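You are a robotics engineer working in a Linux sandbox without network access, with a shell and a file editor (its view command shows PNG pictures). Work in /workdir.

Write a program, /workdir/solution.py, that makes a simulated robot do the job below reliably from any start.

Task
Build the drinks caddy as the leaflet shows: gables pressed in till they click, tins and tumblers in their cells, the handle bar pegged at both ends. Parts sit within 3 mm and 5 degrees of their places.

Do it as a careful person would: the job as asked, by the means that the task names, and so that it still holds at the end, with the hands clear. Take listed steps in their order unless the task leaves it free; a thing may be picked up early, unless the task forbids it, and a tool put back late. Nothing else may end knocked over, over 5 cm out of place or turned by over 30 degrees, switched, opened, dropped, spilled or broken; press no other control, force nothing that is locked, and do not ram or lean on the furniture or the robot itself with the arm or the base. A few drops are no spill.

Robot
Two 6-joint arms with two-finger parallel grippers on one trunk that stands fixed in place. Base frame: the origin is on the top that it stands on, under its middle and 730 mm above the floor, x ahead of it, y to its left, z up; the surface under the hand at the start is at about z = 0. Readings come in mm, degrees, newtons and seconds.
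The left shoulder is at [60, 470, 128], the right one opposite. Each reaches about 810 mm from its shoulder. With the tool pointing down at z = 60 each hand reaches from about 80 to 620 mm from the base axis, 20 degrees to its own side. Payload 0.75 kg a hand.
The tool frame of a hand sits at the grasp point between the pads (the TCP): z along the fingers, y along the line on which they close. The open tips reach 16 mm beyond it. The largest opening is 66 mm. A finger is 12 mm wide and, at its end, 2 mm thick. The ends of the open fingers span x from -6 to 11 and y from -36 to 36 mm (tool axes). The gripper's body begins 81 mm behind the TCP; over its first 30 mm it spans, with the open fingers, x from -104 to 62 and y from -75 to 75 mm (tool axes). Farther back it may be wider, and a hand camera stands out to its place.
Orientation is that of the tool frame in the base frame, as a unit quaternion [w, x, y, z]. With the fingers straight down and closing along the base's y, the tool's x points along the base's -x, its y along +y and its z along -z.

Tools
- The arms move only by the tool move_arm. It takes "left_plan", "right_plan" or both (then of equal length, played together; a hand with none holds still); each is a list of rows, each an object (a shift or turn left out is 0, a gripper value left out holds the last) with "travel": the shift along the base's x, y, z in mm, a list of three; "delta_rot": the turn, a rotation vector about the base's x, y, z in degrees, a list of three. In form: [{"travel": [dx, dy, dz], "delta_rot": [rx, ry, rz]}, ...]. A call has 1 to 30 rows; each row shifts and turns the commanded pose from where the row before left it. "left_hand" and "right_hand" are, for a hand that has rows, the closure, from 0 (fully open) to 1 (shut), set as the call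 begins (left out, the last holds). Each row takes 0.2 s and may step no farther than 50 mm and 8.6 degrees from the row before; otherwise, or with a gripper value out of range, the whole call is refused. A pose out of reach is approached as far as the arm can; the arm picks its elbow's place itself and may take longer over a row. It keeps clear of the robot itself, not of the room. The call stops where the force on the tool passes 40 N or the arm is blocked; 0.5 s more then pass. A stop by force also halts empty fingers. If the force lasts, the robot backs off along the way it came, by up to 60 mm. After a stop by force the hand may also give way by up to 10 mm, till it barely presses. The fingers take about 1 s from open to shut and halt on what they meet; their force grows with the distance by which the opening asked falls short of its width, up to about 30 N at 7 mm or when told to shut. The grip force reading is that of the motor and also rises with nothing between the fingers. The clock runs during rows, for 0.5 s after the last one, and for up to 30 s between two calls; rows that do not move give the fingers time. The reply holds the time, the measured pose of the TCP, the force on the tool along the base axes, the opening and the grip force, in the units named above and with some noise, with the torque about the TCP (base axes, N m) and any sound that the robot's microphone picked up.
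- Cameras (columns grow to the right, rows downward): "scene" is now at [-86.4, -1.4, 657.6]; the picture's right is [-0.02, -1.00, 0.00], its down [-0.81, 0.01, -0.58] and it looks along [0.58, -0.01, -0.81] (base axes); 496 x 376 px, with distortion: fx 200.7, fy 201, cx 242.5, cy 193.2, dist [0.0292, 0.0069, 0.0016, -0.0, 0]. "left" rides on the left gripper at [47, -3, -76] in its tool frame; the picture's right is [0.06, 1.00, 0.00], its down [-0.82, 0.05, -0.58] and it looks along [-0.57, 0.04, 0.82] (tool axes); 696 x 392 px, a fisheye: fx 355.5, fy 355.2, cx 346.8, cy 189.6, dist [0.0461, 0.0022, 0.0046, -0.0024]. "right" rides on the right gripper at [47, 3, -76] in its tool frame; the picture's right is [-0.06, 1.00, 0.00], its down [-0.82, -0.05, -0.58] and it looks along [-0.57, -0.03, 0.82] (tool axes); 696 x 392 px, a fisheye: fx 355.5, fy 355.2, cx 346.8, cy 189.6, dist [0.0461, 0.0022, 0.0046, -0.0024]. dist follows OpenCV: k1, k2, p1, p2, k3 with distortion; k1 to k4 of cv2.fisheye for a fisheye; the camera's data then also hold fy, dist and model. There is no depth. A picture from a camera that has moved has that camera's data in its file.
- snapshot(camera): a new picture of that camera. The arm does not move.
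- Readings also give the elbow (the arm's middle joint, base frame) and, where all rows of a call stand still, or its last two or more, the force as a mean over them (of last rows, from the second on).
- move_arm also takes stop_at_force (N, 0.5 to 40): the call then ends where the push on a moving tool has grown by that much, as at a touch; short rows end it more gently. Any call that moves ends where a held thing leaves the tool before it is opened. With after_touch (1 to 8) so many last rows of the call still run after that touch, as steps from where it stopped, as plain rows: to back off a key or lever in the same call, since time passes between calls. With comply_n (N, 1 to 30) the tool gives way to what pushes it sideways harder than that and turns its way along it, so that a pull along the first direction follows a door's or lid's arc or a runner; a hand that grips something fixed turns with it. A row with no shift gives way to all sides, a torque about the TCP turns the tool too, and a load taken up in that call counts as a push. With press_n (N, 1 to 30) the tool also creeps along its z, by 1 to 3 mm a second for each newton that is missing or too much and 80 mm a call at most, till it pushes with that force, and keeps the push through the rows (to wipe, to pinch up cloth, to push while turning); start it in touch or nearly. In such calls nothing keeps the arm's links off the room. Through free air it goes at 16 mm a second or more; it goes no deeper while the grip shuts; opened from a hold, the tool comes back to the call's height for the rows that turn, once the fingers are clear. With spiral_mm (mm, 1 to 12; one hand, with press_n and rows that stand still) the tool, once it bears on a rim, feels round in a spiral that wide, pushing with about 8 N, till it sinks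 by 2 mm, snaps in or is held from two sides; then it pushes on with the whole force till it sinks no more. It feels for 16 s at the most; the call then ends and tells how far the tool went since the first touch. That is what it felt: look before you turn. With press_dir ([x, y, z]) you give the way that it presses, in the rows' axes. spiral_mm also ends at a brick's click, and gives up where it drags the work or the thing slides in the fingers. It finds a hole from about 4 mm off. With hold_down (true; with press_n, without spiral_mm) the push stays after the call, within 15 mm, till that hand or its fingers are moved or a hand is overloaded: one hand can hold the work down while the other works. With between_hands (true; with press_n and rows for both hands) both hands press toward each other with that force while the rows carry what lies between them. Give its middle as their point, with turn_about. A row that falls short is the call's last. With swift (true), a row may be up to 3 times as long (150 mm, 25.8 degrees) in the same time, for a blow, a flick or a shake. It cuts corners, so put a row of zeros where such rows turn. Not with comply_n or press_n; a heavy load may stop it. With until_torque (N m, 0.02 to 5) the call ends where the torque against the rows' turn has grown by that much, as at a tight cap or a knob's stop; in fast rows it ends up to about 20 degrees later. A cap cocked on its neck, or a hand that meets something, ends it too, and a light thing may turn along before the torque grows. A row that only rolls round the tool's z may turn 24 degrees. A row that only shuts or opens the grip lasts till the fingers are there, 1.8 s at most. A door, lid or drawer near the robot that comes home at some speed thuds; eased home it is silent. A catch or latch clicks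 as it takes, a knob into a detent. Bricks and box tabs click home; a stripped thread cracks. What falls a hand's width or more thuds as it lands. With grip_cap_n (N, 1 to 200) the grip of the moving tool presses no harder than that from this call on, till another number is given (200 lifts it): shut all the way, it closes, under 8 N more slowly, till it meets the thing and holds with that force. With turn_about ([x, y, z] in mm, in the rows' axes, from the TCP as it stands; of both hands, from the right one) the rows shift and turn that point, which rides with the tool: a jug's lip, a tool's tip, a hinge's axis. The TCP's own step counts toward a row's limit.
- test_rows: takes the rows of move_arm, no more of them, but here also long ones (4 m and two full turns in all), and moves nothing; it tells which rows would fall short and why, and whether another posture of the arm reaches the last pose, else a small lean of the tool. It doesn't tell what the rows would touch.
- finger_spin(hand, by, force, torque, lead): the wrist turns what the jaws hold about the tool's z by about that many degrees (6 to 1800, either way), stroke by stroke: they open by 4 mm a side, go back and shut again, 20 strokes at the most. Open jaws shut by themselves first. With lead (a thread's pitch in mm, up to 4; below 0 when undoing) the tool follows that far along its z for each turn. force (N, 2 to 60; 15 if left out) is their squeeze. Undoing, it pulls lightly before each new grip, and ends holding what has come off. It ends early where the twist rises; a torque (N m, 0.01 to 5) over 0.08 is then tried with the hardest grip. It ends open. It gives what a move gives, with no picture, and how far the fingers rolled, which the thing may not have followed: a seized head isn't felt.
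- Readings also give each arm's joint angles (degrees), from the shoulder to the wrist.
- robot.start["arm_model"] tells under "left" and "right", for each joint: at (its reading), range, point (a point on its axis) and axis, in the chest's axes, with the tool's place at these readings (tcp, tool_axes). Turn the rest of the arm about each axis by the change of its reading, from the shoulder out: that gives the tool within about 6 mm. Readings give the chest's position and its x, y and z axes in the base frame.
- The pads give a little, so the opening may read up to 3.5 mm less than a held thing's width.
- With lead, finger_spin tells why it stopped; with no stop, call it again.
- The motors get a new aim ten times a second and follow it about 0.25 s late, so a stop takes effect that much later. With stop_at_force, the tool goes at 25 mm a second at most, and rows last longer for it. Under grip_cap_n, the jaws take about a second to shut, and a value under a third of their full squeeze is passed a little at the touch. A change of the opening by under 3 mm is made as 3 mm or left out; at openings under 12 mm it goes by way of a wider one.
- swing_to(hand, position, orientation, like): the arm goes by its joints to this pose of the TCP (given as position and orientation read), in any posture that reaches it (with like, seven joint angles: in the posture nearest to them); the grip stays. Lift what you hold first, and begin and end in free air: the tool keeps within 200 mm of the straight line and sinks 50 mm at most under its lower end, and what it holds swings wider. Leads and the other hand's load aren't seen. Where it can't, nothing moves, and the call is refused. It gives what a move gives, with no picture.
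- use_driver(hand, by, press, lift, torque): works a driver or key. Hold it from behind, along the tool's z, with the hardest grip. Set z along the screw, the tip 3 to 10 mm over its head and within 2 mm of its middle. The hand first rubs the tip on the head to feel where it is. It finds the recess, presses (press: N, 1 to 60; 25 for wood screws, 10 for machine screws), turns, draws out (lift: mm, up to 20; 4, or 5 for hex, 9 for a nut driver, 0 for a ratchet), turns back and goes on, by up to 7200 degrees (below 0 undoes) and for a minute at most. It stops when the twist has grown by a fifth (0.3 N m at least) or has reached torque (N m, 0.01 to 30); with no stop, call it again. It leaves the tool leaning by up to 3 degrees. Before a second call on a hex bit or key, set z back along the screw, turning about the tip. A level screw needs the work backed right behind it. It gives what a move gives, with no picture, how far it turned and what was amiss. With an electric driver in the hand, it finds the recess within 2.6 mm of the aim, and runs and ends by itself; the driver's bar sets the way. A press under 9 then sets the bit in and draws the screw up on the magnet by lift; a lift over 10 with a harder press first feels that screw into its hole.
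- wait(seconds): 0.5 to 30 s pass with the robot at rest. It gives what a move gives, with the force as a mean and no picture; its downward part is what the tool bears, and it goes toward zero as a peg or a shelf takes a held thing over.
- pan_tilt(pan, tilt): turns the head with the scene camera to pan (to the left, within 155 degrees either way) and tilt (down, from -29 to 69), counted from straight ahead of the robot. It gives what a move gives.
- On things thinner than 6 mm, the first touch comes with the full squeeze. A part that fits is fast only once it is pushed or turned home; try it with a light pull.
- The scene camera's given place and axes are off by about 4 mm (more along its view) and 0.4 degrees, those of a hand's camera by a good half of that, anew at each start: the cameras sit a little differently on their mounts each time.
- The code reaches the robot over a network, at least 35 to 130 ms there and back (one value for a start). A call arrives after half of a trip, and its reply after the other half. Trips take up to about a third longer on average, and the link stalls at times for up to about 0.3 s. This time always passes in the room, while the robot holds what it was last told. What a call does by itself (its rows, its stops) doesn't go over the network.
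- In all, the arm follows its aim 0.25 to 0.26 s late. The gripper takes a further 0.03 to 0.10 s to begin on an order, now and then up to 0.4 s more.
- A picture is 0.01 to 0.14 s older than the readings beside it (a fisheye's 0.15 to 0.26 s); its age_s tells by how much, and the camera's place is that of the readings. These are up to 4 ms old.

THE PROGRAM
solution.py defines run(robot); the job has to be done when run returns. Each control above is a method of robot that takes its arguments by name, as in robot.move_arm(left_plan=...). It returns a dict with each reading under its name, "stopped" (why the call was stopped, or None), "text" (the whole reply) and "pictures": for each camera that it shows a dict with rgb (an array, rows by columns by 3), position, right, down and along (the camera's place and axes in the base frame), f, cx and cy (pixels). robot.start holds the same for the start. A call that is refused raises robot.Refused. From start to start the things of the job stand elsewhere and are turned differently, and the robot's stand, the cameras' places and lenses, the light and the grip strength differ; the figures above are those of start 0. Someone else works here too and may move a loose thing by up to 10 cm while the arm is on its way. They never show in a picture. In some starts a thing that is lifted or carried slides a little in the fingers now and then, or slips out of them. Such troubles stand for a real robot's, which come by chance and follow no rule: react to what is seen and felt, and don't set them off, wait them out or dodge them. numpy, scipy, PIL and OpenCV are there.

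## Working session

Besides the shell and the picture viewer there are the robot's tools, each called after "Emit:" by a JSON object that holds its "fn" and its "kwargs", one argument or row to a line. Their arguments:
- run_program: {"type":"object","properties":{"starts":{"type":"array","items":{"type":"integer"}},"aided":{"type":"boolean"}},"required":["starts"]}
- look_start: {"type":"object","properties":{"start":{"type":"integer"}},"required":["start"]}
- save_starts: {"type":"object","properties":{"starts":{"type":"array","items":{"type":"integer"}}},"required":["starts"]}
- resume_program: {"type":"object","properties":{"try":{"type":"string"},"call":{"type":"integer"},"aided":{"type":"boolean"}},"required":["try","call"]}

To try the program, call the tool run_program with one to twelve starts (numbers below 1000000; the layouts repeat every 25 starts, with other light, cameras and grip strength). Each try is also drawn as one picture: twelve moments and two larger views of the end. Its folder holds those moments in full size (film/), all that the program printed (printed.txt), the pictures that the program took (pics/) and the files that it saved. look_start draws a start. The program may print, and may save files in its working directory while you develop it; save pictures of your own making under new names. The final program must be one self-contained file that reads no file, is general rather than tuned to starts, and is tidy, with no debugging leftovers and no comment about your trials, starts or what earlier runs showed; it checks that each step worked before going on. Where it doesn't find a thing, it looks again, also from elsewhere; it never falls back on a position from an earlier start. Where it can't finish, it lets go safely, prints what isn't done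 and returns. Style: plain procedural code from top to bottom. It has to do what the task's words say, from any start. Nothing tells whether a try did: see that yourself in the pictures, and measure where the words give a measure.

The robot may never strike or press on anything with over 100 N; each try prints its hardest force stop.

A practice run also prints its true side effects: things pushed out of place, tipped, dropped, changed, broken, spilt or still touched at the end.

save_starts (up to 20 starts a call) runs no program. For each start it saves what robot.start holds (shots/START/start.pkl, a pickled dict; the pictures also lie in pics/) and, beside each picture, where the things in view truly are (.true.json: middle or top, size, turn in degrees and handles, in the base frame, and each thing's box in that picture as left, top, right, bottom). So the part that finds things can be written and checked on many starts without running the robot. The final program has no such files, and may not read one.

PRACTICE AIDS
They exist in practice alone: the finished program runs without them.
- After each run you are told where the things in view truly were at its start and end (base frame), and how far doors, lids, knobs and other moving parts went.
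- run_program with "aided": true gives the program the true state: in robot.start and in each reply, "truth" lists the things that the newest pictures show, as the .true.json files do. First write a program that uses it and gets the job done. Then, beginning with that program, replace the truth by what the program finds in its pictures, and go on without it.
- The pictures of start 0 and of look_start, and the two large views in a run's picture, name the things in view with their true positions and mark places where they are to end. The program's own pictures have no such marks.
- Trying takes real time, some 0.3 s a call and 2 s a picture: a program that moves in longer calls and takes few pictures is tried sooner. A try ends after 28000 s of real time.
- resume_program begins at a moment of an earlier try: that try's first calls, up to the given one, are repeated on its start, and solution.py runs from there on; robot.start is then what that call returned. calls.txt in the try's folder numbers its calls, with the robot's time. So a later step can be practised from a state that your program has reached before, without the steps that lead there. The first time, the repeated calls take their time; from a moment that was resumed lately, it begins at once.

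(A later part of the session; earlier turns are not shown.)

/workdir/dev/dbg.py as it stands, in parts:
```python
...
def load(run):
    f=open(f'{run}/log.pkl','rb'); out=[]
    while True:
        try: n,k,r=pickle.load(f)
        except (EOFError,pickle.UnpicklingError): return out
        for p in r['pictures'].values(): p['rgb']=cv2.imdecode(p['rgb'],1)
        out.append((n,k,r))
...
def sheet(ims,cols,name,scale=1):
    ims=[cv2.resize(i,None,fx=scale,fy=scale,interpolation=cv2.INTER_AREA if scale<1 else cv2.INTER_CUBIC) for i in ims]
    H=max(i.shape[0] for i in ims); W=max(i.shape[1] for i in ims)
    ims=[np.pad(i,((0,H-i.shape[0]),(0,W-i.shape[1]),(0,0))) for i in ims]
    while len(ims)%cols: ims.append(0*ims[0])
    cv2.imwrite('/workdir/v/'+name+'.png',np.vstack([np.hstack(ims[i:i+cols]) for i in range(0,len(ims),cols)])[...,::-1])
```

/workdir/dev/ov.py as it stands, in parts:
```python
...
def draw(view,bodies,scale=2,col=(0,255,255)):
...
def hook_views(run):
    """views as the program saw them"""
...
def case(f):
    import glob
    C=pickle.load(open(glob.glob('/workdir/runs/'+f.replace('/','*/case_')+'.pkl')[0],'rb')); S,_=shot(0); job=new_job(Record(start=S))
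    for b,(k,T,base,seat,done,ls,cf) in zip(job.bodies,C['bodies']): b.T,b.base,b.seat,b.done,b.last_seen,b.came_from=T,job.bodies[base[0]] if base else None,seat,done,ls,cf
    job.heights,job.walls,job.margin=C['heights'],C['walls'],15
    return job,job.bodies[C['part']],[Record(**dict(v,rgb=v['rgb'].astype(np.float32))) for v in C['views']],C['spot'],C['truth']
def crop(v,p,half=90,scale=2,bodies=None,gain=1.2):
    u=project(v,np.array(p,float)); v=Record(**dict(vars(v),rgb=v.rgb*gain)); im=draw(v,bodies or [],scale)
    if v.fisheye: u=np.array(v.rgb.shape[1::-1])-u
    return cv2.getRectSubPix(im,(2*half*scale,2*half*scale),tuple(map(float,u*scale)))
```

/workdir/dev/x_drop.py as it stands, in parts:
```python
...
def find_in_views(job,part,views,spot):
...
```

```bash
cd /workdir && ./lf 054_start196 0 2000 160 ' at |bear|let go|got|after|release|held moved|seats|fit .*(measure_hold|shows_in|measure_offer)' | sed -n '/==== middle/,$p' | head -60; ls runs/054_start196/case*
```

```text
241 ==== middle rail
241 plan ('right', 37) 0.1s
244 fit 67 confirm ra:40 mi:92 si:82 si:83 all:73 err 2.2 firm 0.64
246 fit 68 confirm ra:40 mi:85 si:73 si:76 all:66 err 1.6 firm 0.44
246 grasp middle rail right 6 [ 292.1 -280.9 10.7] lean 1 tool [-0.01 0.25 -0.97]
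252 DROP middle rail [ 293. -280. 48.]
254 TROUBLE middle rail the middle rail slipped out of the fingers ['pick_up', 'take', 'take', 'go']
258 patch [ 293. -280. 81.] middle rail (([ 296., -283., 30.]), ([-0.97, -0.1 , 0.22]))
258 truth [([278.0, -284.0, 34.0], -84.0, 74)] found [ 271. -286. 35.]
258 ==== middle rail
258 plan ('right', 195) 0.5s
260 fit 69 confirm mi:76 all:76 err 0.9 firm 0.71
262 fit 70 confirm mi:83 all:83 err 0.4 firm 0.80
262 grasp middle rail right 50 [ 295.6 -283.2 29.4] lean 74 tool [-0.27 -0.02 -0.96]
266 TROUBLE middle rail the fingers met something on their way to the middle rail ['pick_up', 'take', 'take', 'seize']
266 ==== middle rail
266 plan ('right', 182) 0.3s
269 fit 71 confirm mi:77 all:77 err 0.3 firm 0.51
271 fit 72 confirm mi:75 all:75 err 0.4 firm 0.64
271 grasp middle rail right 50 [ 295.5 -283.2 29.5] lean 74 tool [-0.28 -0.04 -0.96]
275 TROUBLE middle rail the fingers met something on their way to the middle rail ['pick_up', 'take', 'take', 'seize']
279 patch [ 272. -286. 36.] middle rail (([ 297., -283., 10.]), ([-0.02, 0. , 1. ]))
279 truth [([290.0, -283.0, 43.0], -84.0, 37)] found [ 296. -283. 35.]
279 ==== middle rail
279 plan ('right', 40) 0.1s
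281 fit 73 confirm mi:52 all:52 err 2.1 firm 0.25
281 TROUBLE middle rail the middle rail is not where it was ['pick_up', 'take', 'take', 'seize']
285 patch [ 313. -280. 31.] middle rail False
285 truth [([290.0, -283.0, 43.0], -84.0, 37)] found False
300 patch [ 257. -282. 25.] middle rail (([ 312., -276., 7.]), ([-0.01, 0. , 1. ]))
300 truth [([290.0, -283.0, 43.0], -84.0, 37)] found [ 312. -276. 32.]
300 ==== middle rail
300 plan ('right', 86) 0.3s
302 fit 75 confirm mi:37 all:37 err 0.7 firm 0.07
304 fit 76 confirm mi:9 all:9 err 2.2 firm 0.01
304 TROUBLE middle rail the middle rail is gone from its place ['pick_up', 'take', 'take', 'seize']
308 patch [ 319. -280. 30.] middle rail False
308 truth [([282.0, -283.0, 29.0], -84.0, 90)] found False
322 patch [ 262. -296. 25.] middle rail False
322 truth [([282.0, -283.0, 29.0], -84.0, 90)] found False
326 patch [ 222. -646. 25.] middle rail False
326 truth [([282.0, -283.0, 29.0], -84.0, 90)] found False
330 patch [ 269. -532. 25.] middle rail False
330 truth [([282.0, -283.0, 29.0], -84.0, 90)] found False
334 patch [ 373. -276. 25.] middle rail False
334 truth [([282.0, -283.0, 29.0], -84.0, 90)] found False
338 patch [ 256. -268. 25.] middle rail False
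338 truth [([282.0, -283.0, 29.0], -84.0, 90)] found False
342 patch [ 205. -280. 25.] middle rail False
342 truth [([282.0, -283.0, 29.0], -84.0, 90)] found False
354 patch [ 260. -328. 25.] middle rail False
354 truth [([282.0, -283.0, 29.0], -84.0, 90)] found False
358 patch [ 251. -556. 25.] middle rail False
358 truth [([282.0, -283.0, 29.0], -84.0, 90)] found False
366 patch [ 219. -497. 25.] middle rail False
366 truth [([282.0, -283.0, 29.0], -84.0, 90)] found False
372 patch [ 292. -499. 25.] middle rail False
372 truth [([282.0, -283.0, 29.0], -84.0, 90)] found False
386 patch [ 311. -477. 25.] middle rail False
386 truth [([282.0, -283.0, 29.0], -84.0, 90)] found False
runs/054_start196/case_258.pkl
runs/054_start196/case_279.pkl
runs/054_start196/case_285.pkl
runs/054_start196/case_300.pkl
runs/054_start196/case_308.pkl
runs/054_start196/case_322.pkl
runs/054_start196/case_326.pkl
runs/054_start196/case_330.pkl
runs/054_start196/case_334.pkl
runs/054_start196/case_338.pkl
runs/054_start196/case_342.pkl
runs/054_start196/case_354.pkl
runs/054_start196/case_358.pkl
runs/054_start196/case_366.pkl
runs/054_start196/case_372.pkl
runs/054_start196/case_386.pkl
runs/054_start196/case_400.pkl
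runs/054_start196/case_408.pkl
runs/054_start196/case_412.pkl
runs/054_start196/case_426.pkl
runs/054_start196/case_430.pkl
runs/054_start196/case_434.pkl
runs/054_start196/case_438.pkl
runs/054_start196/case_442.pkl
runs/054_start196/case_448.pkl
runs/054_start196/case_454.pkl
runs/054_start196/case_460.pkl
runs/054_start196/case_464.pkl
runs/054_start196/case_472.pkl
runs/054_start196/case_490.pkl
runs/054_start196/case_500.pkl
runs/054_start196/case_504.pkl
runs/054_start196/case_510.pkl
runs/054_start196/case_516.pkl
runs/054_start196/case_524.pkl
runs/054_start196/case_538.pkl
runs/054_start196/case_542.pkl
runs/054_start196/case_546.pkl
runs/054_start196/case_550.pkl
runs/054_start196/case_554.pkl
runs/054_start196/case_558.pkl
runs/054_start196/case_572.pkl
runs/054_start196/case_576.pkl
runs/054_start196/case_580.pkl
runs/054_start196/case_584.pkl
```

```bash
cd /workdir && cat > /tmp/t9.py <<'E'
import sys; sys.path.insert(0,'/workdir/dev')
import ov; from ov import *
V=hook_views('runs/054_start196')
ims=[]
for c in (260,262,271,277,279,306):
    v=[v for v in V if v.call==c][0]; ims.append(crop(v,[280,-284,34],110,2,[]))
sheet([cv2.resize(i,(400,400)) for i in ims],3,'t9')
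L=[x for x in load('runs/054_start196') if x[0]!='note']
for i in list(range(262,267))+list(range(271,276)):
    n,k,r=L[i]; th=r.get('truth') or []
    if isinstance(th,dict): th=th.get('things') or sum(th.values(),[])
    print(i,n,r.get('right_position'),r.get('right_force'),r.get('right_grip_width'),r.get('stopped'),[(t['centre'],t['tilt']) for t in th if 'rail' in t['name']][:3])
E
python /tmp/t9.py
```

```text
262 snapshot None None None None [([208.0, -291.0, 35.0], 0), ([250.0, -286.0, 35.0], 7), ([278.0, -284.0, 34.0], 74)]
263 move_arm [301.4, -336.7, 95.1] [0.8, 0.8, 3.6] 66.0 None [([208.0, -291.0, 35.0], 0), ([250.0, -286.0, 35.0], 7), ([278.0, -284.0, 34.0], 74)]
264 move_arm [294.2, -337.7, 72.4] [1.3, 0.1, 5.3] 66.0 None [([208.0, -291.0, 35.0], 0), ([250.0, -286.0, 35.0], 7), ([278.0, -284.0, 34.0], 74)]
265 move_arm [292.3, -337.4, 65.3] [-1.4, -1.9, 4.0] 66.0 stopped in row 6 (right hand): the force on the tool passed its limit at 40 N (the readings are from after the stop); the commanded pose is now the measured one [([208.0, -291.0, 35.0], 0), ([250.0, -286.0, 35.0], 8), ([278.0, -284.0, 34.0], 74)]
266 move_arm [302.6, -337.5, 103.4] [0.1, 0.8, -6.7] 66.0 None [([208.0, -291.0, 35.0], 0), ([250.0, -286.0, 35.0], 7), ([278.0, -284.0, 34.0], 73)]
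271 snapshot None None None None [([208.0, -291.0, 35.0], 0), ([250.0, -286.0, 35.0], 7), ([278.0, -284.0, 34.0], 73)]
272 move_arm [288.4, -220.2, 98.2] [-6.8, -7.6, -1.5] 66.0 None [([208.0, -291.0, 35.0], 0), ([250.0, -286.0, 35.0], 7), ([278.0, -284.0, 34.0], 73)]
273 move_arm [281.1, -219.4, 72.2] [1.6, 0.4, 4.9] 66.0 None [([208.0, -291.0, 35.0], 0), ([250.0, -286.0, 35.0], 7), ([278.0, -284.0, 34.0], 73)]
274 move_arm [279.3, -218.8, 63.4] [-2.8, -2.6, -0.9] 66.0 stopped in row 6 (right hand): the force on the tool passed its limit at 40 N (the readings are from after the stop); the commanded pose is now the measured one [([207.0, -291.0, 35.0], 0), ([250.0, -286.0, 35.0], 7), ([277.0, -284.0, 34.0], 73)]
275 move_arm [290.2, -217.7, 101.1] [0.0, 0.6, -8.0] 66.0 None [([214.0, -288.0, 35.0], 0), ([261.0, -285.0, 73.0], 9), ([287.0, -282.0, 41.0], 49)]
```

View /workdir/v/t9.png

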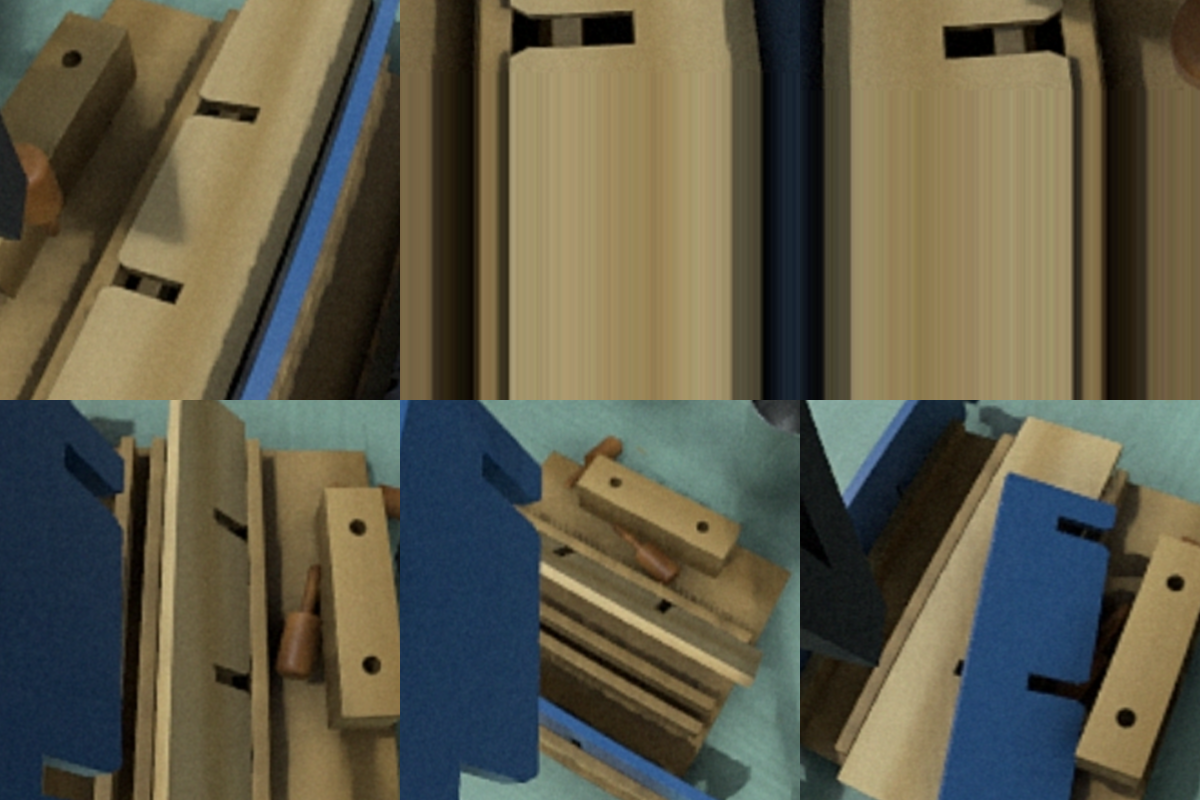

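```bash
cd /workdir && X=' at |bear|let go|got|after|release|held moved|seats|fit .*(measure_hold|shows_in|measure_offer|check_)'; ./lf 054_start197 0 2000 150 "$X" | sed -n '/DROP tumbler/,$p' | head -75
```

```text
535 DROP tumbler [ 318. -133. 174.]
536 KEY heard thud
536 TEXT heard: thud
537 TROUBLE tumbler the tumbler slipped out of the fingers ['set_in', 'arrive', 'reach', 'travel']
541 patch [254. -83. 217.] tumbler (([ 255., -188., 100.]), ([ 0.16, 0.62, -0.77]))
541 truth [([274.0, -188.0, 38.0], 94.0, 60), ([559.0, -337.0, 42.0], -177.0, 0), ([408.0, -399.0, 42.0], -15.0, 0)] found [ 262. -163. 67.]
541 ==== tumbler
541 plan ('right', 59) 3.5s
543 fit 145 confirm tu:39 all:39 err 0.5 firm 0.23
545 fit 146 confirm tu:41 all:41 err 1.6 firm 0.31
545 grasp tumbler right 50 [ 252.5 -191.8 92. ] lean 140 tool [-0.3 0.4 -0.86]
549 TROUBLE tumbler the fingers met something on their way to the tumbler ['pick_up', 'take', 'take', 'seize']
549 ==== tumbler
549 plan ('right', 70) 3.9s
551 fit 147 confirm tu:60 all:60 err 3.2 firm 0.50
551 TROUBLE tumbler the tumbler is not where it was ['pick_up', 'take', 'take', 'seize']
551 ==== tumbler
551 plan ('right', 69) 4.1s
553 fit 148 confirm tu:57 all:57 err 0.9 firm 0.37
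555 fit 149 confirm tu:52 all:52 err 0.9 firm 0.24
555 grasp tumbler right 50 [ 222. -192.7 78.3] lean 135 tool [-0.56 -0.04 -0.82]
560 TROUBLE tumbler the fingers met something on their way to the tumbler ['pick_up', 'take', 'take', 'seize']
564 patch [ 226. -164. 49.] tumbler False
564 truth [([288.0, -169.0, 31.0], 121.0, 74), ([559.0, -337.0, 42.0], -177.0, 0), ([408.0, -399.0, 42.0], -15.0, 0)] found False
578 patch [ 216. -188. 25.] tumbler (([ 279., -134., 47.]), ([-0.06, -0.97, 0.23]))
578 truth [([288.0, -169.0, 31.0], 121.0, 74), ([559.0, -337.0, 42.0], -177.0, 0), ([408.0, -399.0, 42.0], -15.0, 0)] found [ 276. -174. 57.]
578 ==== tumbler
578 plan ('right', 21) 2.0s
580 fit 151 confirm tu:61 all:61 err 2.2 firm 0.43
580 TROUBLE tumbler the tumbler is not where it was ['pick_up', 'take', 'take', 'seize']
584 patch [ 266. -155. 77.] tumbler False
584 truth [([288.0, -169.0, 31.0], 121.0, 74), ([559.0, -337.0, 42.0], -177.0, 0), ([408.0, -399.0, 42.0], -15.0, 0)] found False
594 ==== tumbler
594 plan ('right', 8) 1.1s
596 fit 153 confirm tu:72 all:72 err 0.9 firm 0.58
598 fit 154 confirm tu:77 all:77 err 2.0 firm 0.77
598 grasp tumbler right 53 [ 408.3 -398. -0.6] lean 0 tool [-0. -0. -1.]
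609 fit 156 confirm all:82 err 0.8 firm 0.78
629 fit 162 confirm all:77 err 1.3 firm 0.65
633 fit 164 confirm all:77 err 1.6 firm 0.69
633 ==== tumbler
633 plan ('right', 10) 0.0s
635 fit 166 confirm tu:69 all:69 err 0.1 firm 0.69
637 fit 167 confirm tu:88 all:88 err 0.1 firm 0.87
637 grasp tumbler right 53 [251.4 -76.6 13.7] lean 1 tool [ 0.01 -0.01 -1. ]
655 fit 171 confirm all:78 err 1.5 firm 0.64
655 ==== tumbler
655 plan ('right', 16) 3.2s
657 fit 173 confirm tu:77 all:77 err 0.9 firm 0.65
659 fit 174 confirm tu:74 all:74 err 1.9 firm 0.73
659 grasp tumbler right 53 [ 558.8 -335.4 -0.6] lean 0 tool [ 0. -0. -1.]
670 fit 176 confirm all:81 err 1.2 firm 0.77
697 fit 184 confirm all:84 err 1.4 firm 0.71
697 ==== tumbler
697 plan ('right', 26) 0.8s
699 fit 186 confirm tu:32 all:32 err 2.3 firm 0.17
699 TROUBLE tumbler the tumbler is gone from its place ['pick_up', 'take', 'take', 'seize']
703 patch [ 576. -560. 44.] tumbler False
703 truth [([288.0, -169.0, 31.0], 121.0, 74), ([208.0, -128.0, 54.0], -45.0, 0), ([251.0, -79.0, 54.0], 21.0, 0)] found False
718 patch [ 390. -536. 25.] tumbler False
718 truth [([288.0, -169.0, 31.0], 121.0, 74), ([208.0, -128.0, 54.0], -45.0, 0), ([251.0, -79.0, 54.0], 21.0, 0)] found False
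722 patch [ 382. -588. 25.] tumbler (([ 417., -737., 111.]), ([-0.01, 0.97, -0.25]))
722 truth [([288.0, -169.0, 31.0], 121.0, 74), ([208.0, -128.0, 54.0], -45.0, 0), ([251.0, -79.0, 54.0], 21.0, 0)] found [ 416. -696. 100.]
722 ==== tumbler
722 plan ('right', 128) 2.0s
724 fit 189 confirm tu:33 all:33 err 2.0 firm 0.15
726 fit 190 confirm tu:19 all:19 err 0.3 firm 0.06
726 TROUBLE tumbler the tumbler is gone from its place ['pick_up', 'take', 'take', 'seize']
730 patch [ 416. -702. 105.] tumbler False
730 truth [([288.0, -169.0, 31.0], 121.0, 74), ([208.0, -128.0, 54.0], -45.0, 0), ([251.0, -79.0, 54.0], 21.0, 0)] found False
744 patch [ 385. -589. 25.] tumbler False
744 truth [([288.0, -169.0, 31.0], 121.0, 74), ([208.0, -128.0, 54.0], -45.0, 0), ([251.0, -79.0, 54.0], 21.0, 0)] found False
748 patch [ 387. -532. 25.] tumbler False
748 truth [([288.0, -169.0, 31.0], 121.0, 74), ([208.0, -128.0, 54.0], -45.0, 0), ([251.0, -79.0, 54.0], 21.0, 0)] found False
752 patch [ 185. -531. 25.] tumbler (([ 30., -543., 23.]), ([0.99, 0.08, 0.06]))
```

```bash
cd /workdir && X=' at |bear|let go|got|after|release|held moved|seats|fit .*(measure_hold|shows_in|measure_offer|check_)|===='; ./lf 054_start198 0 2000 150 "$X" | sed -n '/DROP tumbler/,$p' | head -60
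```

```text
891 DROP tumbler [ 397. -207. 37.]
893 TROUBLE tumbler the tumbler slipped out of the fingers ['pick_up', 'take', 'take', 'go']
897 patch [ 398. -207. 88.] tumbler (([ 475., -114., 63.]), ([ 0.97, -0.06, 0.23]))
897 truth [([390.0, -59.0, 24.0], -136.0, 86), ([524.0, -237.0, 42.0], 59.0, 0), ([265.0, -48.0, 54.0], 116.0, 0)] found [ 516. -116. 72.]
897 plan ('right', 24) 3.3s
899 fit 226 confirm tu:52 all:52 err 1.1 firm 0.35
899 fit 227 confirm tu:61 all:61 err 0.7 firm 0.36
901 fit 228 confirm tu:59 all:59 err 0.8 firm 0.30
901 fit 229 confirm tu:61 all:61 err 0.4 firm 0.39
901 TROUBLE tumbler the tumbler is out of reach with this grip ['pick_up', 'take', 'take', 'seize']
901 plan ('right', 25) 2.8s
903 fit 230 confirm tu:58 all:58 err 1.0 firm 0.35
903 fit 231 confirm tu:51 all:51 err 0.7 firm 0.31
905 fit 232 confirm tu:67 all:67 err 1.2 firm 0.39
905 grasp tumbler right 53 [ 526.1 -232.8 2.3] lean 1 tool [ 0.23 0.15 -0.96]
917 fit 234 confirm all:80 err 0.8 firm 0.75
937 fit 240 confirm all:82 err 1.6 firm 0.70
937 plan ('left', 79) 1.1s
940 fit 242 confirm tu:30 all:30 err 1.5 firm 0.11
942 fit 243 confirm tu:26 all:26 err 0.8 firm 0.13
942 grasp tumbler left 50 [ 473.3 -107.1 54. ] lean 66 tool [ 0.72 -0.5 -0.48]
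945 KEY the left forearm leant on something, up to 16 N 
946 KEY the left forearm leant on something, up to 13 N 
946 TROUBLE tumbler the fingers met something on their way to the tumbler ['pick_up', 'take', 'take', 'seize']
946 plan ('left', 92) 1.3s
948 fit 244 confirm tu:31 all:31 err 2.5 firm 0.08
948 TROUBLE tumbler the tumbler is not where it was ['pick_up', 'take', 'take', 'seize']
948 plan ('right', 93) 1.2s
951 fit 245 confirm tu:52 all:52 err 2.2 firm 0.29
951 TROUBLE tumbler the tumbler is not where it was ['pick_up', 'take', 'take', 'seize']
951 plan ('right', 96) 1.3s
953 fit 246 confirm tu:47 all:47 err 0.8 firm 0.30
955 fit 247 confirm tu:54 all:54 err 2.3 firm 0.37
955 grasp tumbler right 50 [483.8 -71.8 41.4] lean 66 tool [ 0.81 0.14 -0.57]
962 TROUBLE tumbler the fingers did not get the tumbler ['pick_up', 'take', 'take', 'seize']
966 patch [522. -75. 58.] tumbler False
966 truth [([376.0, -92.0, 24.0], 66.0, 86), ([315.0, -6.0, 54.0], 100.0, 0), ([267.0, -51.0, 54.0], 114.0, 0)] found False
980 patch [370. -82. 25.] tumbler False
980 truth [([376.0, -92.0, 24.0], 66.0, 86), ([315.0, -6.0, 54.0], 100.0, 0), ([267.0, -51.0, 54.0], 114.0, 0)] found False
984 patch [ 269. -100. 25.] tumbler (([334., -74., 22.]), ([ 0.94, -0.34, 0.06]))
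984 truth [([376.0, -92.0, 24.0], 66.0, 86), ([315.0, -6.0, 54.0], 100.0, 0), ([267.0, -51.0, 54.0], 114.0, 0)] found [374. -88. 24.]
984 plan ('right', 106) 1.8s
986 fit 250 confirm tu:36 all:36 err 0.4 firm 0.13
988 fit 251 confirm tu:31 all:31 err 0.2 firm 0.12
988 grasp tumbler right 53 [332. -75.9 21.9] lean 87 tool [-0.58 0.37 -0.72]
995 TROUBLE tumbler the fingers did not get the tumbler ['pick_up', 'take', 'take', 'seize']
995 plan ('right', 106) 1.9s
998 fit 252 confirm tu:47 all:47 err 1.0 firm 0.19
1000 fit 253 confirm tu:45 all:45 err 1.6 firm 0.12
1000 grasp tumbler right 50 [332.4 -73.3 19.3] lean 87 tool [ 0.12 0.24 -0.96]
1006 handover from right to set 0 15 cost 82 meeting -2 [409. -4. 114.]
1015 grasp tumbler left 53 [412.1 -13.3 114.1] lean 39 tool [ 0.14 -0.98 -0.14]
1022 TROUBLE tumbler the fingers did not get the tumbler ['get_ready', 'hand_over', 'hand_over', 'grasp']
1022 handover from right to set 0 15 cost 80 meeting -4 [365. -60. 126.]
1030 grasp tumbler left 53 [366.4 -67.4 124.2] lean 42 tool [-0.03 -0.96 -0.27]
1037 TROUBLE tumbler the fingers did not get the tumbler ['get_ready', 'hand_over', 'hand_over', 'grasp']
1037 Traceback (most recent call last):
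 File "solution.py", line 3075, in run
 job=start_job(robot); build(job); P('BUILT'); print('BUILT')
 ~~~~~^^^^^
```

```bash
cd /workdir && cat > /tmp/t10.py <<'E'
import sys; sys.path.insert(0,'/workdir/dev')
import ov; from ov import *
ims=[]
for c in sys.argv[1:]:
    job,part,views,spot,truth=case(c)
    r=find_in_views(job,part,views,spot)
    for v in views:
        im=draw(Record(**dict(vars(v),rgb=v.rgb*1.25)),[part] if r else [],1); ims.append(im[:,60:-60])
sheet(ims,2,'t10')
E
python /tmp/t10.py 054_start198/897 054_start197/541 054_start197/578
```

```text
(no output)
```

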